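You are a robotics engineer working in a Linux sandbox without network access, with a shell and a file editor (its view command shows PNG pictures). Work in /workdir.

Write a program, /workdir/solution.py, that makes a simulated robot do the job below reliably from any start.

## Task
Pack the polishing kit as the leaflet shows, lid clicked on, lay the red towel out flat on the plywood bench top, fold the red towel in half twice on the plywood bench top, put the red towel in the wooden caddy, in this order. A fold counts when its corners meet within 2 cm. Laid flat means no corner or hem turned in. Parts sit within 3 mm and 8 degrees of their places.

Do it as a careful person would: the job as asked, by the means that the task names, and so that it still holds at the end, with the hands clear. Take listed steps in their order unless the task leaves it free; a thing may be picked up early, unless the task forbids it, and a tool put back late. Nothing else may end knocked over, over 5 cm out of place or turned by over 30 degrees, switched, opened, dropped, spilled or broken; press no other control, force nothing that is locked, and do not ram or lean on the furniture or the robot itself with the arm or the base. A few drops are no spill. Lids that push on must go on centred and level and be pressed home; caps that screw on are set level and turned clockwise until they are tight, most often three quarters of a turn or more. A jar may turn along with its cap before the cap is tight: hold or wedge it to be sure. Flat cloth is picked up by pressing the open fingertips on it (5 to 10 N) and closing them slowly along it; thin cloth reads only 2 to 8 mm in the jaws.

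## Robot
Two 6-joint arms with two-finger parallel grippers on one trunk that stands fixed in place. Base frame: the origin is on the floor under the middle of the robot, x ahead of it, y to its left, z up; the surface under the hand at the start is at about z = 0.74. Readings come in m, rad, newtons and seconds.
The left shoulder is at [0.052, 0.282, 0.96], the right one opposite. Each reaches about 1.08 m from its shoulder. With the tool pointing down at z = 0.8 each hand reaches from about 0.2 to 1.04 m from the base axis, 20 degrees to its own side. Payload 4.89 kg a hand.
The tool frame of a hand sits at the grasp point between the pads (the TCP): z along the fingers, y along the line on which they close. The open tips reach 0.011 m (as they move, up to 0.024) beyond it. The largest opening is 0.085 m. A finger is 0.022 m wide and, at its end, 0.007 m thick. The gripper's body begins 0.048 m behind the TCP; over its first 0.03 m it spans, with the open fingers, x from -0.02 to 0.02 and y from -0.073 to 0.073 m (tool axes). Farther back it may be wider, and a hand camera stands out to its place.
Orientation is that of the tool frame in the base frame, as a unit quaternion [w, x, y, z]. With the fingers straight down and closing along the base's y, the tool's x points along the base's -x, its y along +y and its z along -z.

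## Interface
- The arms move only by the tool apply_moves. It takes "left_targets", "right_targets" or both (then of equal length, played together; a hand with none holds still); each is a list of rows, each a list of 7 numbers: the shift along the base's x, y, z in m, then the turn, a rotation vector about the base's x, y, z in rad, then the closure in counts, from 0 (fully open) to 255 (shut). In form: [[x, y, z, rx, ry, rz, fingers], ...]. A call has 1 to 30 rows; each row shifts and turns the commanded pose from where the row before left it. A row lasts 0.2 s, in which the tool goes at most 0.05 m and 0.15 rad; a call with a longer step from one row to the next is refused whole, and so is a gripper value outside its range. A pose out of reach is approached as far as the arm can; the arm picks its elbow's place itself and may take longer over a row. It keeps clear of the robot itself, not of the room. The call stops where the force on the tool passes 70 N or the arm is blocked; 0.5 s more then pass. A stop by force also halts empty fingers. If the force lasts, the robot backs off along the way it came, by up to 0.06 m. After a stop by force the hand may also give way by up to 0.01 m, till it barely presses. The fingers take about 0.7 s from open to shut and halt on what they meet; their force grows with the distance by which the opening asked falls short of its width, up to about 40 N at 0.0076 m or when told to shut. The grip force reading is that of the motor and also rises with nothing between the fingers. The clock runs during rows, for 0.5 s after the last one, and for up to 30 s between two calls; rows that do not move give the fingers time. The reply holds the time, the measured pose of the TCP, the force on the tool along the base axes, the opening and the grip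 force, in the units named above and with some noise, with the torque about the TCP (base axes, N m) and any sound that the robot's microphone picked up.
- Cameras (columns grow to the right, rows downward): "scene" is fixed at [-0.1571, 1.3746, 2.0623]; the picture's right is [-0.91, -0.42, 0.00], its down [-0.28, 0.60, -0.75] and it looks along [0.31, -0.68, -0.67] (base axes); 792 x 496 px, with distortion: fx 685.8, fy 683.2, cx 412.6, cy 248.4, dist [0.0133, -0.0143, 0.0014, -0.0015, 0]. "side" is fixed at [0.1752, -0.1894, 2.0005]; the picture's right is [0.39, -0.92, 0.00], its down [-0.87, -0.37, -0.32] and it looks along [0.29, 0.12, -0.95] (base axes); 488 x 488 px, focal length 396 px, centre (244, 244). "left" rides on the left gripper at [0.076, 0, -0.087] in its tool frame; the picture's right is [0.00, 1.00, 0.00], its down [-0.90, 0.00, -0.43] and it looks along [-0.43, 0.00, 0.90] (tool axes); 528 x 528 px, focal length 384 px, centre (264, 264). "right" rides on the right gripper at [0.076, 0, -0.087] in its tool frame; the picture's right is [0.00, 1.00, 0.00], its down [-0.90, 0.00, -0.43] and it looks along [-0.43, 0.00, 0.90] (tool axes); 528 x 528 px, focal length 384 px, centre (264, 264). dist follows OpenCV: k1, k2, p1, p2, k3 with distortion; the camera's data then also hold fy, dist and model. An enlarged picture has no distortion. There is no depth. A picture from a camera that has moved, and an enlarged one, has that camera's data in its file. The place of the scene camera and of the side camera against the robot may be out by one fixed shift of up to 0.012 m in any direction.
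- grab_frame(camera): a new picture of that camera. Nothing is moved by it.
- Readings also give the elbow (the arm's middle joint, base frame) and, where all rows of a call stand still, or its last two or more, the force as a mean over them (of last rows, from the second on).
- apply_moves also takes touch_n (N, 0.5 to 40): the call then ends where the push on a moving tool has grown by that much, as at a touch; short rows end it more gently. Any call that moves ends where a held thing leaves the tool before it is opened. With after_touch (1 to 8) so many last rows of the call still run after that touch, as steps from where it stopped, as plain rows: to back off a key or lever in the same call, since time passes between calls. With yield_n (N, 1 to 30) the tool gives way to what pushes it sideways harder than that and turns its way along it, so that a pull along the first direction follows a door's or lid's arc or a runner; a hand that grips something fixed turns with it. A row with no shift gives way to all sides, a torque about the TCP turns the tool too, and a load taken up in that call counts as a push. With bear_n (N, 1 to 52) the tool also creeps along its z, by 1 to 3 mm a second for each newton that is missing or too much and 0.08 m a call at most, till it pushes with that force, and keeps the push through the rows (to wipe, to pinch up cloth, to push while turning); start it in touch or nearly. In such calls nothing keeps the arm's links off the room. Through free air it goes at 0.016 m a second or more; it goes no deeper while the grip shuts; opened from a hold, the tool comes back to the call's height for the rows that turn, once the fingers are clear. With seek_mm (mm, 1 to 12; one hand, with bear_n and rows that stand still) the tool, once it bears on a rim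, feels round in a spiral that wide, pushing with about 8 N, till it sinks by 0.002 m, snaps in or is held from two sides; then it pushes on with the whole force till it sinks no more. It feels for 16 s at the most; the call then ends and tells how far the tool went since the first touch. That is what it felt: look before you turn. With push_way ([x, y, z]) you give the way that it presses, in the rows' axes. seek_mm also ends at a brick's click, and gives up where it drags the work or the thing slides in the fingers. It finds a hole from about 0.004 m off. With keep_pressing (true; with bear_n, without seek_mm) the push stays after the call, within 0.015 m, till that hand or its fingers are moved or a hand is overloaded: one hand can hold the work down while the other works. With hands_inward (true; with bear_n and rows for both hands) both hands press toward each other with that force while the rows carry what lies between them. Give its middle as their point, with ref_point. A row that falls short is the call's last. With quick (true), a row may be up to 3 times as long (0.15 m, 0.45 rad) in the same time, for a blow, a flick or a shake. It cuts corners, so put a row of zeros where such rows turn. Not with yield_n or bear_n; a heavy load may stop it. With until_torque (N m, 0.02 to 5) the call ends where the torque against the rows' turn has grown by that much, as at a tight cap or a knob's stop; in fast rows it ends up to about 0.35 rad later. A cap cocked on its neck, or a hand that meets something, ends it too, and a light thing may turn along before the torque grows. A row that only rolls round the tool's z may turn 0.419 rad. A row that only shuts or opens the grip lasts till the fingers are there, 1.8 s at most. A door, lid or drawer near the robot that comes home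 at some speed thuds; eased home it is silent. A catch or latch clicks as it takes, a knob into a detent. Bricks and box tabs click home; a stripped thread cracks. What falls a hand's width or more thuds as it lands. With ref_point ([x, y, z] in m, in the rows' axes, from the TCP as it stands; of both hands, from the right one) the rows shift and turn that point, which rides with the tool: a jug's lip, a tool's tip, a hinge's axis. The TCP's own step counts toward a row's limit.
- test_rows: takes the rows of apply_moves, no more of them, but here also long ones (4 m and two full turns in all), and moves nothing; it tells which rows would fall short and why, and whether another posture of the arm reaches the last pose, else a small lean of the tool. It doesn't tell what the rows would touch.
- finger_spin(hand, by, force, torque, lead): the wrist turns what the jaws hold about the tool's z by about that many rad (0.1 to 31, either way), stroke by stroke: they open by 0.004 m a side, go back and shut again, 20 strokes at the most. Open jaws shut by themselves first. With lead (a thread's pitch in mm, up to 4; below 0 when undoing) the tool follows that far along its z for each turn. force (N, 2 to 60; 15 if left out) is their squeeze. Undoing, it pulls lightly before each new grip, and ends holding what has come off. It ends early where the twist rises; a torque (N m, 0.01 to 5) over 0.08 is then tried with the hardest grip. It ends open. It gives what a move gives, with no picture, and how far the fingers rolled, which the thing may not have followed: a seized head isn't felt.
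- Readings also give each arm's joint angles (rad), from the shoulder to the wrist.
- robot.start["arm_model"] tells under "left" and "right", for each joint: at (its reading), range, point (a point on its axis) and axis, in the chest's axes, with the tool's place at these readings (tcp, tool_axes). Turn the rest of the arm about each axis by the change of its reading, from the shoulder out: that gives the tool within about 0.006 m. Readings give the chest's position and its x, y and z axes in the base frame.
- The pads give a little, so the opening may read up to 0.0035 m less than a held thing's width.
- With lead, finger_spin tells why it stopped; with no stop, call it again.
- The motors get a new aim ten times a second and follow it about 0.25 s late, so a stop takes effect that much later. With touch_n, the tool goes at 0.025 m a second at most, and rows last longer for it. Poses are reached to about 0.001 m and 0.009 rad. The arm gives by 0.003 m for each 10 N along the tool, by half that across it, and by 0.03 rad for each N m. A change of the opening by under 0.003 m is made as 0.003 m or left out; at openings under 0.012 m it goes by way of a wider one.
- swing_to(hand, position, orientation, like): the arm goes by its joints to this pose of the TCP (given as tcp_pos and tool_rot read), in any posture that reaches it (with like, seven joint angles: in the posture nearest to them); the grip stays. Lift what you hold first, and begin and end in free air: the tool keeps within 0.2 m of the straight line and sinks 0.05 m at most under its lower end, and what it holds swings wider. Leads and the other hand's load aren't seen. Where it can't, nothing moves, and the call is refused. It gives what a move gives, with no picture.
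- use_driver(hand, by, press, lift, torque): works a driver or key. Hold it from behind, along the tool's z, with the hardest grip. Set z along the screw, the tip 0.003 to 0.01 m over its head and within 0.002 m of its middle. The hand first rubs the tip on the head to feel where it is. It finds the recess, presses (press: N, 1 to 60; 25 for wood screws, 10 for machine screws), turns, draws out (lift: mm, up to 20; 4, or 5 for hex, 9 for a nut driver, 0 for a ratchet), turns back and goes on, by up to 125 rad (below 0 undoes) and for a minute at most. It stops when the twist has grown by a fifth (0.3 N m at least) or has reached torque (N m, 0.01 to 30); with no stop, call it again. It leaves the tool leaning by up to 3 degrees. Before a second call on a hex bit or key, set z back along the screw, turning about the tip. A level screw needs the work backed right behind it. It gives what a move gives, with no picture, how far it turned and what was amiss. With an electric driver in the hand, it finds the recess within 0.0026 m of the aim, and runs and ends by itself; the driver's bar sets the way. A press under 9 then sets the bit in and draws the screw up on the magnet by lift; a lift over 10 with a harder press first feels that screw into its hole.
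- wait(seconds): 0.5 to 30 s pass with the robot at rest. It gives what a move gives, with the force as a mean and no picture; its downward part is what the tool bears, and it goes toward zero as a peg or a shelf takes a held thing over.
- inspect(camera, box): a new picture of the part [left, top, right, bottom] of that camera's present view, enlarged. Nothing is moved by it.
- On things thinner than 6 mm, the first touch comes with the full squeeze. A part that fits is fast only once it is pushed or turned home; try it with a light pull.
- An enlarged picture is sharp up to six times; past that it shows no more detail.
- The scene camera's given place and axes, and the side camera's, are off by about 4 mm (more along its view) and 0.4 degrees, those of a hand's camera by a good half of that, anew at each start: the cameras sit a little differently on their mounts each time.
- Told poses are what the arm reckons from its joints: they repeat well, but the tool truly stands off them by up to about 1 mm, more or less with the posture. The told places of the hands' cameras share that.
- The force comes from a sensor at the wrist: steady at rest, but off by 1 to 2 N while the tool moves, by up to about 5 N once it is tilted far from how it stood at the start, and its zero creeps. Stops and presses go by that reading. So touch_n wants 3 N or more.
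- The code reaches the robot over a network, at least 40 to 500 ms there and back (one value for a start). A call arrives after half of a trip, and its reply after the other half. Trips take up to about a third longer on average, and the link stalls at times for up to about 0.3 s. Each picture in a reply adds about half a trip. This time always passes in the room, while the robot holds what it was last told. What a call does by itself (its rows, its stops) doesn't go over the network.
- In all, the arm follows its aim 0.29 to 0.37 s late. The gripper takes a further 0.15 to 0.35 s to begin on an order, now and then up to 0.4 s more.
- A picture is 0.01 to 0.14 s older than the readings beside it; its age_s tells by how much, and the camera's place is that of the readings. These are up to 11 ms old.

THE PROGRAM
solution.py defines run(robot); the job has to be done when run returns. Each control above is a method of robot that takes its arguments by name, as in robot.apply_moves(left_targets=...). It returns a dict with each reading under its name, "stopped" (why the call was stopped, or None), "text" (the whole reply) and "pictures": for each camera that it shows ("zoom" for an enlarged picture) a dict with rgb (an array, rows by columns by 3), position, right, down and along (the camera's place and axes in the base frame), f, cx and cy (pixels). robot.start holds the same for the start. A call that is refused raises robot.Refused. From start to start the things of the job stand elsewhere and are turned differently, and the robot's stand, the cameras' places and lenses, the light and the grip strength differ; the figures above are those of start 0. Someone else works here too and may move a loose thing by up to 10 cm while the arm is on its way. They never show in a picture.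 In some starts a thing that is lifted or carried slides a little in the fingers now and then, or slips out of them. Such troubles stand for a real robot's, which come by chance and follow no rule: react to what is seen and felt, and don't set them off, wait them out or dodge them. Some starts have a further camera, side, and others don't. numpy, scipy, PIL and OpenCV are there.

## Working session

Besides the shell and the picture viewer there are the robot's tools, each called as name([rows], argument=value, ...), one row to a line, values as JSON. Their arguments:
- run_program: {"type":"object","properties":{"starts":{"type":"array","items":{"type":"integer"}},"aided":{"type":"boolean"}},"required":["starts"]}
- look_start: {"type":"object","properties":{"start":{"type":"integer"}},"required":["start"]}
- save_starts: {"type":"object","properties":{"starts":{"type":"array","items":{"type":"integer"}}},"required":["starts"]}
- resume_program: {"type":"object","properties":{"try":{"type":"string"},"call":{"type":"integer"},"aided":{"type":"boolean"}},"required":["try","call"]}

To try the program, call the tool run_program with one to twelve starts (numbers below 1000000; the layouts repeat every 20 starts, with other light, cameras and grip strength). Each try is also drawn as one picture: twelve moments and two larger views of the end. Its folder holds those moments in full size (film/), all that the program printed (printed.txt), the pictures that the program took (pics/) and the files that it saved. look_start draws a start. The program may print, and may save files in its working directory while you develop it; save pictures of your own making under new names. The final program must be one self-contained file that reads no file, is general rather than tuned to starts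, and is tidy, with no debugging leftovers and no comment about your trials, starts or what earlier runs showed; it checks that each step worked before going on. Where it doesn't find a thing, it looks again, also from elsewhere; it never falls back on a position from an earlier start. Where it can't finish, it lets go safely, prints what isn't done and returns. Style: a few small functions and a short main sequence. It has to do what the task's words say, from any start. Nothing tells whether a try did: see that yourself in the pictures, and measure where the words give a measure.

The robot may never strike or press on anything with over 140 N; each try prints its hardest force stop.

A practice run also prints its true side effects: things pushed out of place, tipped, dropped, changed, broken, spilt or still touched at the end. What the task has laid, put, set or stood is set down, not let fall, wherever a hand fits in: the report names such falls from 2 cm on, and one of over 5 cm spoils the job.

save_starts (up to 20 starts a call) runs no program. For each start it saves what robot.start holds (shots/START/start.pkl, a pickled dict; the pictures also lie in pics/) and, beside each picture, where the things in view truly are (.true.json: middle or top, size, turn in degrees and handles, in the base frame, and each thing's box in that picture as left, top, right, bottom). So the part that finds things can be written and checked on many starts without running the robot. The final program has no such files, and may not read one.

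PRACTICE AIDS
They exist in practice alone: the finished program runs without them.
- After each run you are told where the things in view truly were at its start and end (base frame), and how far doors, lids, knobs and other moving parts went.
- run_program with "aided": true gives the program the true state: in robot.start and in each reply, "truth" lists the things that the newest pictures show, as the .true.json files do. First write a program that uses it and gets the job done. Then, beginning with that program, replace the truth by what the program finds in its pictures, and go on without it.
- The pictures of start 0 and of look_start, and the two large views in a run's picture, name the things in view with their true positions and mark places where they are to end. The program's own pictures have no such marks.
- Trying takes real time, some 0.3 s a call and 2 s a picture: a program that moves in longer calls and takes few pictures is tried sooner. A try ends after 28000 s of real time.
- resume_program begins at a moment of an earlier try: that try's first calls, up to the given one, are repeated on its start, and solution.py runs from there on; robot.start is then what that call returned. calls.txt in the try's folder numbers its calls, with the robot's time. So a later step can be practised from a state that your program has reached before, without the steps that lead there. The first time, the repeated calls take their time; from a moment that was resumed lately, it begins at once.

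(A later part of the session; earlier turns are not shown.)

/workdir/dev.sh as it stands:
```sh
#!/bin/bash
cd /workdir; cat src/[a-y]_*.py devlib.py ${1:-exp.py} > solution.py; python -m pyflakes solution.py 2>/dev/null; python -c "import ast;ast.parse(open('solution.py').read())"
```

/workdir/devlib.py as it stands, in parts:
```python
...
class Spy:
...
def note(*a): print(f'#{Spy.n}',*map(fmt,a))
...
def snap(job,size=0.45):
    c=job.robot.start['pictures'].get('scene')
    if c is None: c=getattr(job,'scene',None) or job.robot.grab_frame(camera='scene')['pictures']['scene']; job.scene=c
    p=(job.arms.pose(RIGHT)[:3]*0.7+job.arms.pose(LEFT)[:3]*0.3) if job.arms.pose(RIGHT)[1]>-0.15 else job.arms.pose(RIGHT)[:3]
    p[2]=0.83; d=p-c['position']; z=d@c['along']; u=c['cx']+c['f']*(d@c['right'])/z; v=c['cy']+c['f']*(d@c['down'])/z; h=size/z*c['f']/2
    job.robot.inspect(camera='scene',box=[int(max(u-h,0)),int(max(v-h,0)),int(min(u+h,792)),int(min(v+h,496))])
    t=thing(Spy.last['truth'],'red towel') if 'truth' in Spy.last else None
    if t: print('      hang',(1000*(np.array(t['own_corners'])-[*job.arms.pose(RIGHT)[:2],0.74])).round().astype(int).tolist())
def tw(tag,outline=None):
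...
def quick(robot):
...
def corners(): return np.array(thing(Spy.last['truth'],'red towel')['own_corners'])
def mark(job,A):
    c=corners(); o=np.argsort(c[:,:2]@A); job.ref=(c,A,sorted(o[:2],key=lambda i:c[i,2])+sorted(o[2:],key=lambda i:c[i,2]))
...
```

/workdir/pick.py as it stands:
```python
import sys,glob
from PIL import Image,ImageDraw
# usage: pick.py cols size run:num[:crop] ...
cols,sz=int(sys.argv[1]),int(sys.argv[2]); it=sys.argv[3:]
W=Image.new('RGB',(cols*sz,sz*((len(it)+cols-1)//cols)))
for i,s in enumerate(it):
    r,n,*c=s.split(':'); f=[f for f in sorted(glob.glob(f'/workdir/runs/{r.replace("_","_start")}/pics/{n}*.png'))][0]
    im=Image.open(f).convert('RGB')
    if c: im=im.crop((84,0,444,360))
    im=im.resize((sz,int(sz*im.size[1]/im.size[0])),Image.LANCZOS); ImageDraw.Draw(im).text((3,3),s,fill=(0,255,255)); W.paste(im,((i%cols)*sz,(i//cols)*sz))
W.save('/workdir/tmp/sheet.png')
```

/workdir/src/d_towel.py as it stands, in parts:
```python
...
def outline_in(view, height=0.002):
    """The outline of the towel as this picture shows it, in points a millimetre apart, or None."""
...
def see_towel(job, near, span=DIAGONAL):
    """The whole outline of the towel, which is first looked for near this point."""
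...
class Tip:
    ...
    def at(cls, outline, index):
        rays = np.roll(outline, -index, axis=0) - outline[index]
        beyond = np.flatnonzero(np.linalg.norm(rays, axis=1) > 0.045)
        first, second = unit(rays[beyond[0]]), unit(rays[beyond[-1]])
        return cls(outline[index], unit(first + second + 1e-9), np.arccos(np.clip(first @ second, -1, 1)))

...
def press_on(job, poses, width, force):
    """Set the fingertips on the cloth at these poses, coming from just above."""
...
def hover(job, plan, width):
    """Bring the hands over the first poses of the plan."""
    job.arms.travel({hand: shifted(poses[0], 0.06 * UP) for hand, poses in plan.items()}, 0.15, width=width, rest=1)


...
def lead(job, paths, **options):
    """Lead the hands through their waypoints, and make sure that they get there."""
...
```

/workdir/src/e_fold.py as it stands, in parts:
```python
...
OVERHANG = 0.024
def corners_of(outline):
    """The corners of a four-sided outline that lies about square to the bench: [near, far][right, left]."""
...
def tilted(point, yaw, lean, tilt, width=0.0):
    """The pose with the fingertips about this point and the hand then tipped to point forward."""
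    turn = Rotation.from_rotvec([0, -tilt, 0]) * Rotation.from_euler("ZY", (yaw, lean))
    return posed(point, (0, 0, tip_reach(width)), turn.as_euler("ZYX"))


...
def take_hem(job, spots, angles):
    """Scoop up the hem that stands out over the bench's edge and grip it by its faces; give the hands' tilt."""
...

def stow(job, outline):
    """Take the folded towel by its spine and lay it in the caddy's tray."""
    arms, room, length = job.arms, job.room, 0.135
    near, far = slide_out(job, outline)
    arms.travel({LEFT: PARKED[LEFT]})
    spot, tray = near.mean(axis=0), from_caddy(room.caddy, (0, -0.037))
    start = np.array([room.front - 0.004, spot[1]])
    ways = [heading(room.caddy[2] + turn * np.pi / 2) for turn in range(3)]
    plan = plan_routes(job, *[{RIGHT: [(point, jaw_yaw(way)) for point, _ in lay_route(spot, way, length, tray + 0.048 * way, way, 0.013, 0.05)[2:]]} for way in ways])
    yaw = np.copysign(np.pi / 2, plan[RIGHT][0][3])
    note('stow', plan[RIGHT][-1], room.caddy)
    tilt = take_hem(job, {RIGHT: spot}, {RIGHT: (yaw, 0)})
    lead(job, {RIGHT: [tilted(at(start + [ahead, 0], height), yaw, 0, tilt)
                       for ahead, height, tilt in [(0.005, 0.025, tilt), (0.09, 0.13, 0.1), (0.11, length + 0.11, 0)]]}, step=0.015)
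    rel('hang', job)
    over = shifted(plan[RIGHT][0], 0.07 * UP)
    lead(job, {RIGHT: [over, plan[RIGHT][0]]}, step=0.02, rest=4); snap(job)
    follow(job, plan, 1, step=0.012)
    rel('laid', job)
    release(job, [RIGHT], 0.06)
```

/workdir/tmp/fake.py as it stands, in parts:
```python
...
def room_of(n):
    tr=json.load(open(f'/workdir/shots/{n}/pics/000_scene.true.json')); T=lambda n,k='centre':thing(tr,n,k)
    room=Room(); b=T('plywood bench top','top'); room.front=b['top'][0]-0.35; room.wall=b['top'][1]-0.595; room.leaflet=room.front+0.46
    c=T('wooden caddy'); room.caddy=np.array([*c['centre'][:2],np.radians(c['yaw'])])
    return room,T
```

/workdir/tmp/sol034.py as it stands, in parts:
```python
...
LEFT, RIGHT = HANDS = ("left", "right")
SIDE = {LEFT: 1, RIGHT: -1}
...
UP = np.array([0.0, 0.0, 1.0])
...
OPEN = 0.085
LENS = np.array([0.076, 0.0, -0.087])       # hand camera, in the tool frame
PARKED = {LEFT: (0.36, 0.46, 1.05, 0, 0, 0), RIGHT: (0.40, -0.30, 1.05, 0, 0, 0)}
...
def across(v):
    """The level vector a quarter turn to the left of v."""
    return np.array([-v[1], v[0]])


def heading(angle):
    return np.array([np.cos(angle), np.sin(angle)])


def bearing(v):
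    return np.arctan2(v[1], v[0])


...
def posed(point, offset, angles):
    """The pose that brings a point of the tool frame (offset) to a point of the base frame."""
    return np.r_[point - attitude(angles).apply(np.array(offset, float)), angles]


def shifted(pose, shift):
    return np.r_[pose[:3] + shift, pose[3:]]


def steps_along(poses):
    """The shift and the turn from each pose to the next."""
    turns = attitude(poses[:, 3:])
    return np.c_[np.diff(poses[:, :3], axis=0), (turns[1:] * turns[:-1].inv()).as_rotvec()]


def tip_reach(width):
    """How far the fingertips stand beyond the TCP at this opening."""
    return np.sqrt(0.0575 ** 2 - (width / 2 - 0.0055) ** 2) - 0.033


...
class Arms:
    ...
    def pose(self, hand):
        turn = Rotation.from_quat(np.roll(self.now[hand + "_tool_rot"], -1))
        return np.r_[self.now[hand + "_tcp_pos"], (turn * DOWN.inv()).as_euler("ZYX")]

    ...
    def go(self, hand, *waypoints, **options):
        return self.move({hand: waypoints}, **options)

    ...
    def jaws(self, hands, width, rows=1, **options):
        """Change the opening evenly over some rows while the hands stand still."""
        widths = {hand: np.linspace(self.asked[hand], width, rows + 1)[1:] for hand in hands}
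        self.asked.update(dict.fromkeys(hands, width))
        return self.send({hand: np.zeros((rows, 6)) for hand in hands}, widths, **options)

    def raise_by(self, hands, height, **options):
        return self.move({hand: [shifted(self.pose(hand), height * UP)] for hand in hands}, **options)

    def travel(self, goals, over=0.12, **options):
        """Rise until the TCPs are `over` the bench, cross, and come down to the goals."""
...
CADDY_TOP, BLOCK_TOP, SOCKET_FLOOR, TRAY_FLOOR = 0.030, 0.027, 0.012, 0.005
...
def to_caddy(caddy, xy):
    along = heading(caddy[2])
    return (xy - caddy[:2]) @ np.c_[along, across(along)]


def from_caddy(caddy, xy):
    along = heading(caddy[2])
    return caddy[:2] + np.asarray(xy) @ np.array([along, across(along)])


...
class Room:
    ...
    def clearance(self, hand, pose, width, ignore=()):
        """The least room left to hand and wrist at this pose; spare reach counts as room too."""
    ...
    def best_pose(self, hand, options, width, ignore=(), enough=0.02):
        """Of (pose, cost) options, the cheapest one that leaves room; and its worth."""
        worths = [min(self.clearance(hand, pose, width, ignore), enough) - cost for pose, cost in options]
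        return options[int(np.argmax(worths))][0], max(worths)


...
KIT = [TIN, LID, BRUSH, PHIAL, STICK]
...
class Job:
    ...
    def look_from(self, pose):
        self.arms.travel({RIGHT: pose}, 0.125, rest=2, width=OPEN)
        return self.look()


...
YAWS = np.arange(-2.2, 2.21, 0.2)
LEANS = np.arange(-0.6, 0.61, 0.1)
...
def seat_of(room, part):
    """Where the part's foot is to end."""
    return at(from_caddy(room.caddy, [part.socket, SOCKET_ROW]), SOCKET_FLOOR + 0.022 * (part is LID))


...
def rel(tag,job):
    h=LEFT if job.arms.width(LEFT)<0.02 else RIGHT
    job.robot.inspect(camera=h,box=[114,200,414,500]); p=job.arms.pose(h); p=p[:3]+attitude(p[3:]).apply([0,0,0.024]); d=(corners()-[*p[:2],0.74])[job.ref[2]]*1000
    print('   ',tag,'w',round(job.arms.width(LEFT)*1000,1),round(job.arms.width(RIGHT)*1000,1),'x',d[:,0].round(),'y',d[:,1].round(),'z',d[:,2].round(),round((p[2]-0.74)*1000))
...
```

```bash
cd /workdir; python - <<'E'
s=open('src/e_fold.py').read()
i=s.index('def stow(')
s=s[:i]+'''def shove(job, hand, spot, goal, yaws, force=8):
    """Slide and turn the towel under the open fingertips of one hand."""
    arms = job.arms
    start, end = [posed(at(xy, 0.006), (0, 0, tip_reach(OPEN)), (yaw, 0, 0)) for xy, yaw in zip((spot, goal), yaws)]
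    hover(job, {hand: [start]}, OPEN)
    press_on(job, {hand: start}, OPEN, force)
    end[2] = arms.pose(hand)[2]
    arms.go(hand, end, step=0.008, bear_n=force, push_way=[0, 0, -1])
    arms.raise_by([hand], 0.04, step=0.02)


def rolled(point, yaw, lean, roll):
    return posed(point, (0, 0, tip_reach(0.0)), Rotation.from_euler("ZXY", (yaw, roll, lean)).as_euler("ZYX"))


def plan_laying(job, length, aside):
    room, options = job.room, []
    tray = from_caddy(room.caddy, (0, -0.037))
    for turn, lean, tilt in product(range(-5, 6), LEANS, (0.7, 0.5, 0.3, 0)):
        yaw = room.caddy[2] + turn * np.pi / 2
        for sense in (-1, 1):
            way = sense * across(heading(yaw))
            if abs(yaw) < 2.2 and to_caddy(room.caddy, room.caddy[:2] + way)[1] > -0.5:
                end = tray + 0.056 * way + aside * heading(yaw)
                poses = [rolled(at(end - back * way, TRAY_FLOOR + height), yaw, lean, -sense * share * tilt) for back, height, share in
                         [(0.165, length + 0.04, 0), (0.15, length + 0.003, 0), (0.125, length - 0.008, 0.1), (0.1, length - 0.03, 0.3), (0.04, 0.055, 0.8), (0, 0.014, 1)]]
                options.append((min(0.015, *(room.clearance(RIGHT, pose, 0.03) for pose in poses)) - 0.03 * abs(lean) + 0.01 * tilt - 0.001 * abs(yaw), poses, way, tilt))
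    return sorted(options, key=lambda option: -option[0])


def stow(job, outline, offset=0.012, turn=np.pi):
    """Turn the folded towel round, take it by its open side and lay it in the caddy's tray."""
    arms, room, length = job.arms, job.room, 0.143
    arms.travel({LEFT: PARKED[LEFT]})
    near, far = corners_of(outline)
    middle, skew = (near + far).mean(axis=0) / 2, bearing(far[1] - far[0]) - np.pi / 2
    goal = middle + [room.front - OVERHANG + far[:, 0].mean() - 2 * middle[0], 0]
    shove(job, RIGHT, middle, goal, (turn / 2, -turn / 2 - skew))
    outline = see_towel(job, goal, 0.2); tw('turned', outline)
    near, far = corners_of(outline)
    note('overhang', room.front - near[:, 0])
    arms.travel({LEFT: PARKED[LEFT]})
    if np.abs(room.front - OVERHANG - near[:, 0]).max() > 0.005:
        middle, skew = (near + far).mean(axis=0) / 2, bearing(near[1] - near[0]) - np.pi / 2
        shove(job, RIGHT, middle, middle + [room.front - OVERHANG - near[:, 0].mean(), 0], (0, -skew))
    spot = near.mean(axis=0) - [0, offset]
    start = np.array([room.front - 0.004, spot[1]])
    worth, laying, way, back = plan_laying(job, length, 0)[0]
    yaw = np.copysign(np.pi / 2, laying[0][3])
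    note('stow', float(worth), way, back, laying[-1], room.caddy)
    tilt = take_hem(job, {RIGHT: spot}, {RIGHT: (yaw, 0)})
    lead(job, {RIGHT: [tilted(at(start + [ahead, 0], height), yaw, 0, tilt)
                       for ahead, height, tilt in [(0.005, 0.025, tilt), (0.08, 0.12, 0.2), (0.12, length + 0.03, 0), (0.12, length + 0.11, 0)]]}, step=0.015)
    rel('hang', job); snap(job)
    lead(job, {RIGHT: [shifted(laying[0], 0.07 * UP), laying[0]]}, step=0.02, rest=4); snap(job)
    lead(job, {RIGHT: laying[1:]}, step=0.012)
    rel('laid', job)
    arms.jaws([RIGHT], 0.016, rows=2)
    arms.go(RIGHT, shifted(arms.pose(RIGHT), np.r_[0.012 * way, 0.014]), step=0.006, width=0.035)
    arms.go(RIGHT, shifted(arms.pose(RIGHT), np.r_[0.012 * way, 0.04]), step=0.01)
'''
open('src/e_fold.py','w').write(s)
E
cat > exp3.py <<'E'
def run(robot):
    robot=Spy(robot); robot.start=robot.wait(seconds=0.5); Spy.n=0
    job=quick(robot); room=job.room
    outline=see_towel(job,corners()[:,:2].mean(axis=0)-0.08,0.26); tw('fold2',outline); mark(job,np.array([1.,0]))
    stow(job,outline)
    tray=from_caddy(room.caddy,(0,-0.037))
    view=job.look_from(room.best_pose(RIGHT,[(posed(at(tray),LENS+0.35*np.array([-0.22,0,0.975]),(yaw,lean,0)),0.03*abs(lean-0.2)+0.003*abs(yaw)) for yaw in YAWS for lean in LEANS],OPEN)[0])
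    tw('tray',outline_in(view,0.008)); print(to_caddy(room.caddy,corners()[:,:2]).round(3).tolist())
E
./dev.sh exp3.py
cat > tmp/chk3.py <<'E'
from tmp.fake import *
class J: pass
for n in range(20):
    room,T=room_of(n); room.places={p:(seat_of(room,p),UP) for p in KIT}; j=J(); j.room=room
    o=plan_laying(j,0.143,0)
    print(n,[(round(w*1000),int(np.degrees(bearing(way))),t,p[0][3:5].round(1).tolist()) for w,p,way,t in o[:2]])
E
time ./py tmp/chk3.py
```

```text
0 [(15, -96, 0, [-0.1, 0.0]), (12, -96, 0, [-0.1, -0.1])]
1 [(13, -2, 0, [1.5, 0.0]), (13, 178, 0, [1.5, 0.0])]
2 [(12, -174, 0, [-1.5, 0.0]), (12, -174, 0, [1.7, 0.0])]
3 [(11, -168, 0, [-1.4, -0.1]), (11, 12, 0, [-1.4, -0.1])]
4 [(5, -19, 0, [1.2, 0.3]), (3, 161, 0, [1.2, 0.3])]
5 [(15, -92, 0, [-0.0, 0.0]), (12, -92, 0, [-0.0, 0.1])]
6 [(15, -92, 0, [-0.0, 0.0]), (12, -92, 0, [-0.0, 0.1])]
7 [(15, -91, 0, [-0.0, 0.0]), (12, -91, 0, [-0.0, 0.1])]
8 [(15, -75, 0, [0.2, 0.0]), (12, -75, 0, [0.2, 0.1])]
9 [(4, 7, 0, [1.7, 0.3]), (4, -172, 0, [1.7, 0.3])]
10 [(11, -172, 0, [-1.4, -0.1]), (10, -172, 0, [1.7, 0.1])]
11 [(5, -31, 0, [1.0, 0.3]), (2, -31, 0, [1.0, 0.4])]
12 [(8, -11, 0, [1.4, 0.2]), (6, 169, 0, [1.4, 0.2])]
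13 [(15, -90, 0, [0.0, 0.0]), (15, 90, 0, [0.0, 0.0])]
14 [(15, -116, 0, [-0.5, 0.0]), (12, -116, 0, [-0.5, -0.1])]
15 [(15, -103, 0, [-0.2, 0.0]), (12, -103, 0, [-0.2, 0.1])]
16 [(14, -122, 0, [-0.6, 0.0]), (11, -122, 0, [-0.6, 0.1])]
17 [(4, 17, 0, [1.9, 0.3]), (4, -162, 0, [1.9, 0.3])]
18 [(13, -177, 0, [-1.5, 0.0]), (13, 3, 0, [-1.5, 0.0])]
19 [(4, -157, 0, [2.0, 0.3]), (2, 22, 0, [2.0, 0.3])]
real	0m8.235s
user	0m8.390s
sys	0m0.044s
```

resume_program(try="036_start5", call=76, aided=true)

```text
start 5: the program crashed; ended at 223 s after 21 calls; force stops 0; side effects: shop towel is still touched; picture: runs/037_start5/film.png
truly, at the start (base frame, m): wooden caddy middle [0.76, -0.482, 0.755], turned 88.0 degrees; wax tin middle [0.897, -0.293, 0.755], turned 105.0 degrees; round waxing brush middle [0.717, -0.243, 0.776], turned -179.0 degrees; phial of polish middle [0.826, -0.1, 0.776], turned -154.0 degrees; carnauba stick middle [0.705, -0.17, 0.765], turned -142.0 degrees; tin lid middle [0.851, -0.202, 0.745], turned -47.0 degrees; red towel middle [0.768, 0.096, 0.744], its own corners [[0.722, 0.077, 0.742], [0.589, -0.05, 0.741], [0.777, 0.136, 0.742], [0.955, 0.231, 0.741]], 68% lying open; plywood bench top top [0.89, -0.135, 0.74], turned -90.0 degrees; wooden caddy top [0.797, -0.483, 0.745], turned 88.0 degrees
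truly, at the end (base frame, m): wooden caddy middle [0.76, -0.482, 0.755], turned 88.0 degrees; wax tin middle [0.897, -0.293, 0.755], turned 105.0 degrees; round waxing brush middle [0.717, -0.243, 0.776], turned -179.0 degrees; phial of polish middle [0.826, -0.1, 0.776], turned -154.0 degrees; carnauba stick middle [0.705, -0.17, 0.765], turned -142.0 degrees; tin lid middle [0.851, -0.202, 0.745], turned -47.0 degrees; red towel middle [0.593, 0.076, 0.744], its own corners [[0.515, -0.005, 0.751], [0.523, -0.003, 0.756], [0.514, 0.004, 0.749], [0.515, -0.002, 0.75]], 26% lying open; plywood bench top top [0.89, -0.135, 0.74], turned -90.0 degrees; wooden caddy top [0.797, -0.483, 0.745], turned 88.0 degrees
#6 TW fold2 open 0.270 top 15 01,12,23,30,02,13: 7 10 6 2 8 7 box 167 x 164 fill 0.963 area 0.249
      GAP 10 [[0, 0, 3], [-7, -3, 6], [2, -8, 1], [0, -2, 2]]
#24 TW turned open 0.260 top 14 01,12,23,30,02,13: 5 7 7 2 9 4 box 169 x 159 fill 0.948 area 0.240
      GAP 9 [[0, 0, -7], [4, 3, 4], [0, 9, -14], [0, 2, -8]]
#24 overhang [21.5 20.7]
#26 stow 0.015 [-0.03 -1.  ] 0 [ 0.8  -0.54  0.78 -0.03  0.    0.  ] [ 0.76 -0.48  1.54]
Traceback (most recent call last):
  File "solution.py", line 1371, in run
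    stow(job,outline)
    ~~~~^^^^^^^^^^^^^
  File "solution.py", line 1288, in stow
    tilt = take_hem(job, {RIGHT: spot}, {RIGHT: (yaw, 0)})
  File "solution.py", line 1178, in take_hem
    rel('shut %.1f' % tilt, job)
    ^^^
NameError: name 'rel' is not defined
```

```bash
cd /workdir; grep -n "^def \|^class " devlib.py exp.py | cut -c1-60; python - <<'E'
s=open('exp.py').read(); i=s.index('def run(')
open('devlib.py','a').write(s[:i]); open('exp.py','w').write(s[i:])
E
./dev.sh exp3.py
```

```text
devlib.py:3:def thing(truth,name,key='centre'):
devlib.py:6:def fmt(a):
devlib.py:11:class Spy:
devlib.py:21:def note(*a): print(f'#{Spy.n}',*map(fmt,a))
devlib.py:23:def inhand(job,view,grip):
devlib.py:28:def snap(job,size=0.45):
devlib.py:36:def tw(tag,outline=None):
devlib.py:47:def prepare(robot):
devlib.py:52:def quick(robot):
devlib.py:63:def corners(): return np.array(thing(Spy.last['
devlib.py:64:def mark(job,A):
devlib.py:66:def moved(job,width):
exp.py:1:def rel(tag,job):
exp.py:5:def run(robot):
```

resume_program(try="036_start5", call=76, aided=true)

```text
start 5: the program ran to its end; ended at 248 s after 35 calls; force stops 0; side effects: none; picture: runs/038_start5/film.png
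truly, at the start (base frame, m): wooden caddy middle [0.76, -0.482, 0.755], turned 88.0 degrees; wax tin middle [0.897, -0.293, 0.755], turned 105.0 degrees; round waxing brush middle [0.717, -0.243, 0.776], turned -179.0 degrees; phial of polish middle [0.826, -0.1, 0.776], turned -154.0 degrees; carnauba stick middle [0.705, -0.17, 0.765], turned -142.0 degrees; tin lid middle [0.851, -0.202, 0.745], turned -47.0 degrees; red towel middle [0.768, 0.096, 0.744], its own corners [[0.722, 0.077, 0.742], [0.589, -0.05, 0.741], [0.777, 0.136, 0.742], [0.955, 0.231, 0.741]], 68% lying open; plywood bench top top [0.89, -0.135, 0.74], turned -90.0 degrees; wooden caddy top [0.797, -0.483, 0.745], turned 88.0 degrees
truly, at the end (base frame, m): wooden caddy middle [0.76, -0.482, 0.755], turned 88.0 degrees; wax tin middle [0.897, -0.293, 0.755], turned 105.0 degrees; round waxing brush middle [0.717, -0.243, 0.776], turned -179.0 degrees; phial of polish middle [0.826, -0.1, 0.776], turned -154.0 degrees; carnauba stick middle [0.705, -0.17, 0.765], turned -142.0 degrees; tin lid middle [0.851, -0.202, 0.745], turned -47.0 degrees; red towel middle [0.783, -0.491, 0.748], its own corners [[0.858, -0.575, 0.749], [0.856, -0.568, 0.751], [0.849, -0.579, 0.746], [0.855, -0.58, 0.748]], 27% lying open; plywood bench top top [0.89, -0.135, 0.74], turned -90.0 degrees; wooden caddy top [0.797, -0.483, 0.745], turned 88.0 degrees; leaflet middle [1.088, -0.279, 0.873], turned -89.0 degrees
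#6 TW fold2 open 0.270 top 15 01,12,23,30,02,13: 7 10 6 2 8 7 box 167 x 164 fill 0.964 area 0.249
      GAP 10 [[0, 0, 3], [-7, -3, 6], [2, -8, 1], [0, -2, 2]]
#24 TW turned open 0.260 top 14 01,12,23,30,02,13: 3 6 7 2 9 2 box 167 x 157 fill 0.963 area 0.238
      GAP 9 [[0, 0, -10], [2, 3, 3], [2, 9, -19], [0, 2, -12]]
#24 overhang [21.1 21.2]
#26 stow 0.015 [-0.03 -1.  ] 0 [ 0.8  -0.54  0.78 -0.03  0.    0.  ] [ 0.76 -0.48  1.54]
    shut 0.8 w 84.8 4.4 x [-24. -16. -25. -24.] y [-64. -63. -56. -61.] z [11. 17.  9. 10.] 6
    hang w 84.8 4.4 x [ 12.  15. -15.   0.] y [-65. -62. -55. -63.] z [271. 267. 271. 272.] 251
      hang [[12, -65, 272], [15, -62, 267], [-15, -55, 271], [0, -63, 272]]
      hang [[65, -3, 211], [62, 10, 205], [54, -20, 208], [62, -7, 210]]
    laid w 84.8 4.4 x [63. 59. 55. 59.] y [-14.  13. -18. -17.] z [42. 39. 39. 41.] 20
#68 TW tray open 0.270 top 22 01,12,23,30,02,13: 7 13 6 5 9 12 box 170 x 168 fill 0.956 area 0.260
      GAP 13 [[0, 0, 9], [-2, 7, 11], [-9, -4, 6], [-3, -5, 8]]
[[-0.09, -0.101], [-0.083, -0.099], [-0.094, -0.092], [-0.095, -0.098]]
```

```bash
cd /workdir; ls runs/038_start5/pics | tail -12; ./py pick.py 3 400 $(ls runs/038_start5/pics/*.png | tail -6 | sed 's/.*pics\///; s/_.*//; s/^/038_5:/')
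```

```text
124_zoom.json
124_zoom.png
126_zoom.json
126_zoom.png
127_zoom.json
127_zoom.png
131_zoom.json
131_zoom.png
133_zoom.json
133_zoom.png
139_right.json
139_right.png
```

View /workdir/tmp/sheet.png

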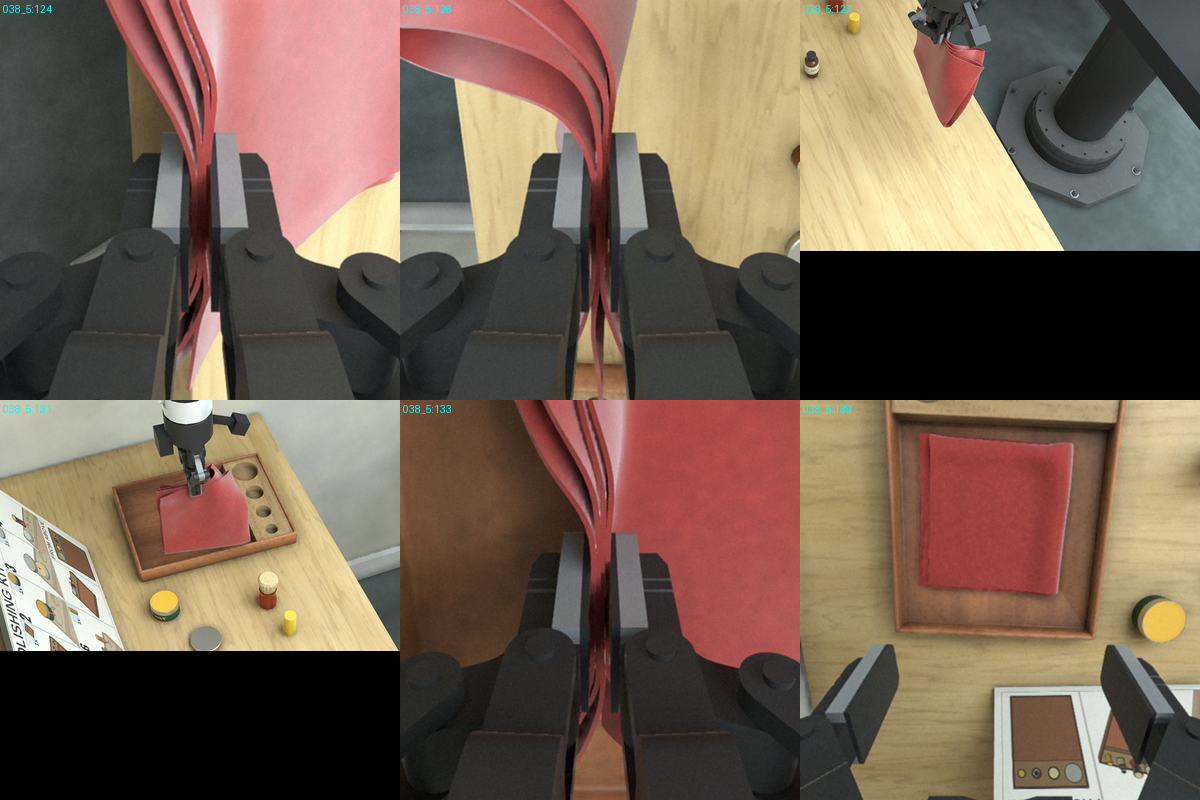

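```bash
cd /workdir; sed -i 's/offset=0.012, turn/offset=0.0, turn/' src/e_fold.py; ./dev.sh exp3.py
```

```text
(no output)
```

resume_program(try="036_start9", call=76, aided=true)

```text
start 9: the program ran to its end; ended at 265 s after 35 calls; force stops 0; side effects: none; picture: runs/039_start9/film.png
truly, at the start (base frame, m): wooden caddy middle [0.824, -0.503, 0.755], turned 8.0 degrees; wax tin middle [0.898, -0.139, 0.755], turned 18.0 degrees; round waxing brush middle [0.986, -0.274, 0.776], turned -80.0 degrees; phial of polish middle [0.831, -0.218, 0.776], turned -137.0 degrees; carnauba stick middle [0.74, -0.26, 0.765], turned 18.0 degrees; tin lid middle [0.795, -0.093, 0.745], turned -3.0 degrees; red towel middle [0.753, 0.137, 0.744], its own corners [[0.709, 0.117, 0.742], [0.581, -0.015, 0.741], [0.761, 0.179, 0.742], [0.935, 0.28, 0.741]], 68% lying open; plywood bench top top [0.89, -0.085, 0.74], turned -90.0 degrees; wooden caddy top [0.829, -0.54, 0.745], turned 8.0 degrees
truly, at the end (base frame, m): wooden caddy middle [0.824, -0.503, 0.755], turned 8.0 degrees; wax tin middle [0.898, -0.139, 0.755], turned 18.0 degrees; round waxing brush middle [0.986, -0.274, 0.776], turned -80.0 degrees; phial of polish middle [0.831, -0.218, 0.776], turned -137.0 degrees; carnauba stick middle [0.74, -0.26, 0.765], turned 18.0 degrees; tin lid middle [0.795, -0.093, 0.745], turned -3.0 degrees; red towel middle [0.82, -0.544, 0.753], its own corners [[0.742, -0.562, 0.746], [0.834, -0.559, 0.764], [0.745, -0.544, 0.747], [0.748, -0.547, 0.746]], 22% lying open; plywood bench top top [0.89, -0.085, 0.74], turned -90.0 degrees; wooden caddy top [0.829, -0.54, 0.745], turned 8.0 degrees; leaflet middle [1.124, -0.261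, 0.873], turned -91.0 degrees
#6 TW fold2 open 0.260 top 14 01,12,23,30,02,13: 5 5 5 2 5 6 box 167 x 164 fill 0.963 area 0.251
      GAP 6 [[0, 0, 4], [-3, -4, 8], [2, -5, 1], [2, 0, 3]]
#24 TW turned open 0.260 top 15 01,12,23,30,02,13: 4 5 5 1 5 4 box 168 x 160 fill 0.946 area 0.240
      GAP 5 [[0, 0, -8], [-1, 4, 2], [4, 4, -19], [1, 0, -16]]
#24 overhang [20.8 20. ]
#26 stow 0.005 [-0.99 -0.14] 0 [ 0.77 -0.54  0.78 -1.43 -0.3   0.  ] [ 0.82 -0.5   0.14]
    shut 0.8 w 85.3 12.0 x [-25. -20. -27. -27.] y [-77. -75. -71. -77.] z [12. 16.  8.  9.] 4
    hang w 85.3 9.6 x [-24.  31. -48. -48.] y [-73. -70. -35. -40.] z [274. 269. 264. 260.] 253
      hang [[-28, -70, 273], [30, -71, 269], [-48, -34, 263], [-48, -39, 259]]
      hang [[-37, 5, 199], [26, -68, 193], [-37, 13, 192], [-38, 10, 198]]
    laid w 85.3 9.1 x [-31.  60. -28. -26.] y [ -8. -16.   8.   3.] z [12. 38.  9.  7.] 20
#68 TW tray open 0.220 top 36 01,12,23,30,02,13: 92 90 4 16 18 86 box 170 x 166 fill 0.831 area 0.222
      GAP 92 [[0, 0, 6], [92, 3, 24], [3, 18, 7], [6, 15, 6]]
[[-0.089, -0.047], [0.002, -0.057], [-0.084, -0.03], [-0.081, -0.033]]
```

resume_program(try="036_start13", call=82, aided=true)

```text
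start 13: the program ran to its end; ended at 261 s after 39 calls; force stops 0; side effects: none; picture: runs/040_start13/film.png
truly, at the start (base frame, m): wooden caddy middle [0.678, -0.313, 0.755], turned -90.0 degrees; wax tin middle [0.824, -0.116, 0.755], turned -46.0 degrees; round waxing brush middle [0.561, -0.14, 0.776], turned -112.0 degrees; phial of polish middle [0.627, -0.086, 0.776], turned 107.0 degrees; carnauba stick middle [0.667, -0.155, 0.765], turned 68.0 degrees; tin lid middle [0.721, -0.086, 0.745], turned 87.0 degrees; red towel middle [0.69, 0.194, 0.744], its own corners [[0.659, 0.155, 0.742], [0.603, -0.02, 0.741], [0.678, 0.234, 0.742], [0.789, 0.402, 0.741]], 68% lying open; plywood bench top top [0.84, -0.035, 0.74], turned -90.0 degrees; wooden caddy top [0.641, -0.313, 0.745], turned -90.0 degrees
truly, at the end (base frame, m): wooden caddy middle [0.678, -0.313, 0.755], turned -90.0 degrees; wax tin middle [0.824, -0.116, 0.755], turned -46.0 degrees; round waxing brush middle [0.561, -0.14, 0.776], turned -112.0 degrees; phial of polish middle [0.627, -0.086, 0.776], turned 107.0 degrees; carnauba stick middle [0.667, -0.155, 0.765], turned 68.0 degrees; tin lid middle [0.721, -0.086, 0.745], turned 87.0 degrees; red towel middle [0.641, -0.32, 0.748], its own corners [[0.557, -0.397, 0.748], [0.562, -0.396, 0.746], [0.565, -0.393, 0.751], [0.561, -0.395, 0.75]], 27% lying open; plywood bench top top [0.84, -0.035, 0.74], turned -90.0 degrees; wooden caddy top [0.641, -0.313, 0.745], turned -90.0 degrees; leaflet middle [0.997, -0.235, 0.873], turned -97.0 degrees
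#6 TW fold2 open 0.270 top 19 01,12,23,30,02,13: 9 8 5 2 7 9 box 166 x 164 fill 0.978 area 0.252
      GAP 9 [[0, 0, 3], [-6, -7, 8], [2, -7, 1], [2, -2, 2]]
#24 TW turned open 0.260 top 15 01,12,23,30,02,13: 8 2 4 3 7 6 box 169 x 161 fill 0.947 area 0.245
      GAP 8 [[0, 0, -4], [3, 8, 7], [1, 7, -10], [-1, 3, -6]]
#24 overhang [21.3 18.5]
#36 stow 0.015 [ 0. -1.] 0 [ 0.64 -0.37  0.78  0.    0.    0.  ] [ 0.68 -0.31 -1.57]
    shut 0.8 w 85.2 4.5 x [-24. -18. -25. -25.] y [-81. -75. -74. -78.] z [10. 12.  6.  7.] 7
    hang w 85.2 3.9 x [ 24.  41. -18.   4.] y [-77. -57. -73. -79.] z [264. 253. 266. 268.] 250
      hang [[24, -77, 264], [44, -53, 251], [-19, -73, 266], [4, -79, 268]]
      hang [[-64, -43, 193], [-44, -48, 184], [-73, 17, 203], [-74, -19, 203]]
    laid w 85.2 3.9 x [-81. -75. -72. -76.] y [-18. -20.  -7. -16.] z [30. 27. 38. 34.] 20
#76 TW tray open 0.270 top 20 01,12,23,30,02,13: 5 4 4 4 8 1 box 173 x 168 fill 0.954 area 0.263
      GAP 8 [[0, 0, 8], [5, 1, 6], [8, 4, 11], [4, 2, 10]]
[[0.084, -0.121], [0.083, -0.116], [0.08, -0.113], [0.082, -0.117]]
```

```bash
cd /workdir; ./py pick.py 3 400 $(ls runs/039_start9/pics/*.png | tail -6 | sed 's/.*pics\///; s/_.*//; s/^/039_9:/')
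```

```text
(no output)
```

View /workdir/tmp/sheet.png

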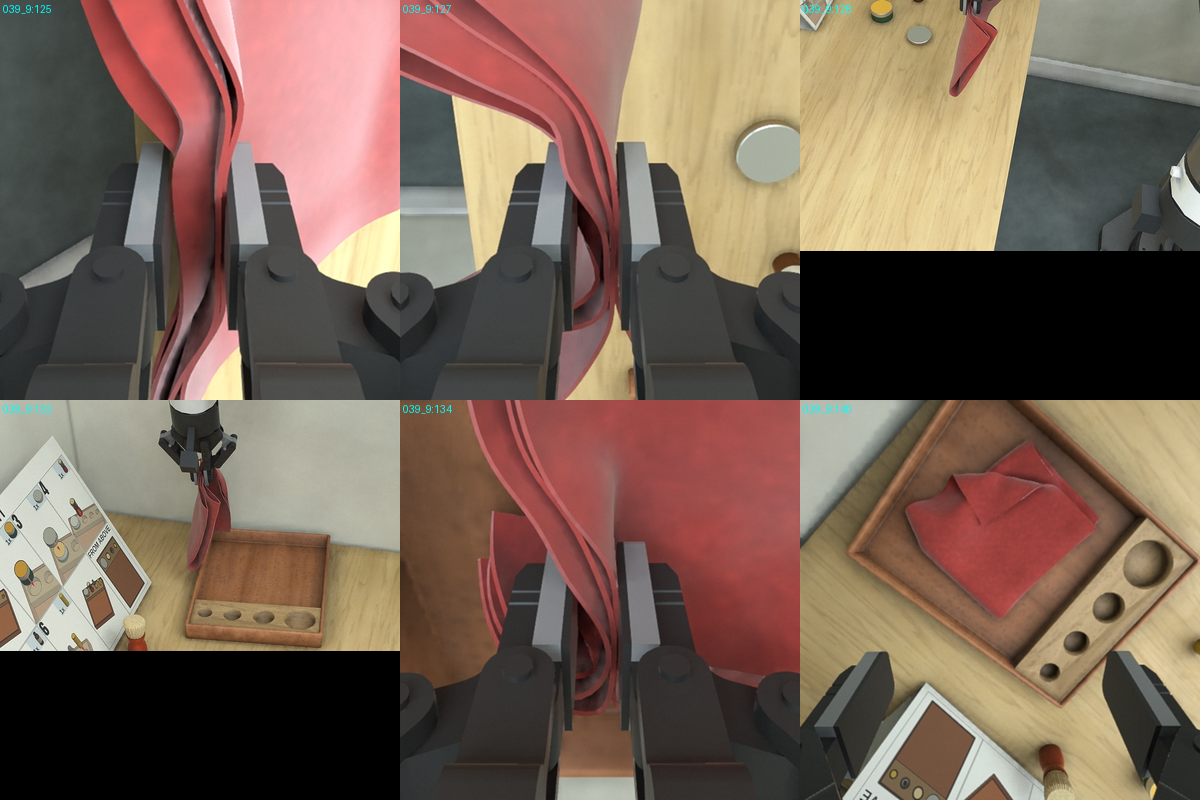

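```bash
cd /workdir
cat > exp2.py <<'E'
def run(robot):
    job=quick(robot); arms=job.arms
    arms.travel({LEFT: PARKED[LEFT], RIGHT: PARKED[RIGHT]})
    def ok(paths):
        rows={}
        for hand,path in paths.items():
            st=steps_along(np.array([arms.pose(hand),*path])); rows[hand+'_targets']=np.c_[st,np.zeros(len(st))].tolist()
        t=robot.test_rows(**rows)['text']; return '+' if 'short' not in t else '.'
    def P(front,y,yaw,lean,tilt,back=0.034,w=0.085):
        low=0.015-w*np.sin(tilt)
        return [tilted(at((front-b+w/2*np.cos(t),y),h+w/2*np.sin(t)),yaw,lean,t,w) for b,h,t in [(0,0.1,0),(back,0.03,tilt),(back,low,tilt),(0.003,low,tilt)]]
    T=(0.5,0.6,0.7,0.8,0.9,1.0,1.1,1.2,1.3)
    for front in (0.34,0.44):
        for yaw in (np.pi/2,-np.pi/2):
            print(front,'R yaw %.1f'%yaw,*['%.2f:'%y+''.join(ok({RIGHT:P(front,y,yaw,0,t)}) for t in T) for y in (-0.06,0,0.05,0.1,0.16)])
        print(front,'both',*['%.2f:'%y+''.join(ok({h:P(front,y+SIDE[h]*0.062,-SIDE[h]*np.pi/2,-0.3,t) for h in HANDS}) for t in T) for y in (-0.04,-0.02,0,0.02,0.05)])
E
./dev.sh exp2.py
```

```text
(no output)
```

run_program(starts=[0], aided=true)

```text
start 0: the program ran to its end; ended at 15 s after 272 calls; force stops 0; side effects: none; picture: runs/041_start0/film.png
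truly, at the start (base frame, m): wooden caddy middle [0.595, -0.324, 0.755], turned -96.0 degrees; wax tin middle [0.707, -0.134, 0.755], turned -45.0 degrees; round waxing brush middle [0.563, -0.15, 0.776], turned -95.0 degrees; phial of polish middle [0.395, -0.145, 0.776], turned -18.0 degrees; carnauba stick middle [0.437, -0.082, 0.765], turned 133.0 degrees; tin lid middle [0.604, -0.01, 0.745], turned 83.0 degrees; red towel middle [0.523, 0.196, 0.744], its own corners [[0.484, 0.167, 0.742], [0.386, 0.011, 0.741], [0.522, 0.238, 0.742], [0.672, 0.373, 0.741]], 68% lying open; plywood bench top top [0.69, 0.015, 0.74], turned -90.0 degrees; wooden caddy top [0.559, -0.32, 0.745], turned -96.0 degrees; leaflet middle [0.907, -0.102, 0.873], turned -88.0 degrees
truly, at the end (base frame, m): wooden caddy middle [0.595, -0.324, 0.755], turned -96.0 degrees; wax tin middle [0.707, -0.134, 0.755], turned -45.0 degrees; round waxing brush middle [0.563, -0.15, 0.776], turned -95.0 degrees; phial of polish middle [0.395, -0.145, 0.776], turned -18.0 degrees; carnauba stick middle [0.437, -0.082, 0.765], turned 133.0 degrees; tin lid middle [0.604, -0.01, 0.745], turned 83.0 degrees; red towel middle [0.523, 0.196, 0.744], its own corners [[0.484, 0.167, 0.742], [0.386, 0.011, 0.741], [0.522, 0.238, 0.742], [0.672, 0.373, 0.741]], 68% lying open; plywood bench top top [0.69, 0.015, 0.74], turned -90.0 degrees; wooden caddy top [0.559, -0.32, 0.745], turned -96.0 degrees
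0.34 R yaw 1.6 -0.06:+++...... 0.00:+++...... 0.05:++++..... 0.10:++++..... 0.16:++++.....
0.34 R yaw -1.6 -0.06:+++...... 0.00:+++...... 0.05:+++...... 0.10:++++..... 0.16:++++.....
0.34 both -0.04:++....... -0.02:++....... 0.00:++....... 0.02:++....... 0.05:++.......
0.44 R yaw 1.6 -0.06:+++...... 0.00:+++...... 0.05:++++..... 0.10:++++..... 0.16:++++.....
0.44 R yaw -1.6 -0.06:+++...... 0.00:+++...... 0.05:++++..... 0.10:++++..... 0.16:++++.....
0.44 both -0.04:+++...... -0.02:+++...... 0.00:+++...... 0.02:+++...... 0.05:+++......
```

```bash
cd /workdir; python - <<'E'
s=open('exp2.py').read()
s=s[:s.index("    T=(0.5")]+'''    for front,y,t in [(0.44,0.05,0.9),(0.44,0.05,1.2),(0.54,0.05,1.0),(0.34,0.05,1.0)]:
        path=P(front,y,np.pi/2,0,t); st=steps_along(np.array([arms.pose(RIGHT),*path]))
        print(front,y,t,robot.test_rows(right_targets=np.c_[st,np.zeros(len(st))].tolist())['text'][:700])
'''
open('exp2.py','w').write(s)
E
./dev.sh exp2.py
```

```text
(no output)
```

run_program(starts=[0], aided=true)

```text
start 0: the program ran to its end; ended at 3 s after 6 calls; force stops 0; side effects: none; picture: runs/042_start0/film.png
truly, at the start (base frame, m): wooden caddy middle [0.595, -0.324, 0.755], turned -96.0 degrees; wax tin middle [0.707, -0.134, 0.755], turned -45.0 degrees; round waxing brush middle [0.563, -0.15, 0.776], turned -95.0 degrees; phial of polish middle [0.395, -0.145, 0.776], turned -18.0 degrees; carnauba stick middle [0.437, -0.082, 0.765], turned 133.0 degrees; tin lid middle [0.604, -0.01, 0.745], turned 83.0 degrees; red towel middle [0.523, 0.196, 0.744], its own corners [[0.484, 0.167, 0.742], [0.386, 0.011, 0.741], [0.522, 0.238, 0.742], [0.672, 0.373, 0.741]], 68% lying open; plywood bench top top [0.69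, 0.015, 0.74], turned -90.0 degrees; wooden caddy top [0.559, -0.32, 0.745], turned -96.0 degrees; leaflet middle [0.907, -0.102, 0.873], turned -88.0 degrees
truly, at the end (base frame, m): wooden caddy middle [0.595, -0.324, 0.755], turned -96.0 degrees; wax tin middle [0.707, -0.134, 0.755], turned -45.0 degrees; round waxing brush middle [0.563, -0.15, 0.776], turned -95.0 degrees; phial of polish middle [0.395, -0.145, 0.776], turned -18.0 degrees; carnauba stick middle [0.437, -0.082, 0.765], turned 133.0 degrees; tin lid middle [0.604, -0.01, 0.745], turned 83.0 degrees; red towel middle [0.523, 0.196, 0.744], its own corners [[0.484, 0.167, 0.742], [0.386, 0.011, 0.741], [0.522, 0.238, 0.742], [0.672, 0.373, 0.741]], 68% lying open; plywood bench top top [0.69, 0.015, 0.74], turned -90.0 degrees; wooden caddy top [0.559, -0.32, 0.745], turned -96.0 degrees
0.44 0.05 0.9 right hand would fall short: row 3, 4 (row 3: the arm would meet the robot's body; short by 0.036 m and 0.0 rad; no clear posture reaches the last pose from here; it does with the tool turned by [-0.157, 0.0, -0.209] rad about the base axes)
0.44 0.05 1.2 right hand would fall short: row 2, 3, 4 (row 2: the arm would meet the robot's body; short by 0.008 m and 0.122 rad; no clear posture reaches the last pose from here; it does with the tool turned by [-0.14, 0.367, -0.349] rad about the base axes)
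0.54 0.05 1.0 every row is in reach
0.34 0.05 1.0 right hand would fall short: row 3, 4 (row 3: the arm would meet the robot's body; short by 0.054 m and 0.0 rad; no clear posture reaches the last pose from here; it does with the tool turned by [-0.105, 0.192, -0.157] rad about the base axes)
```

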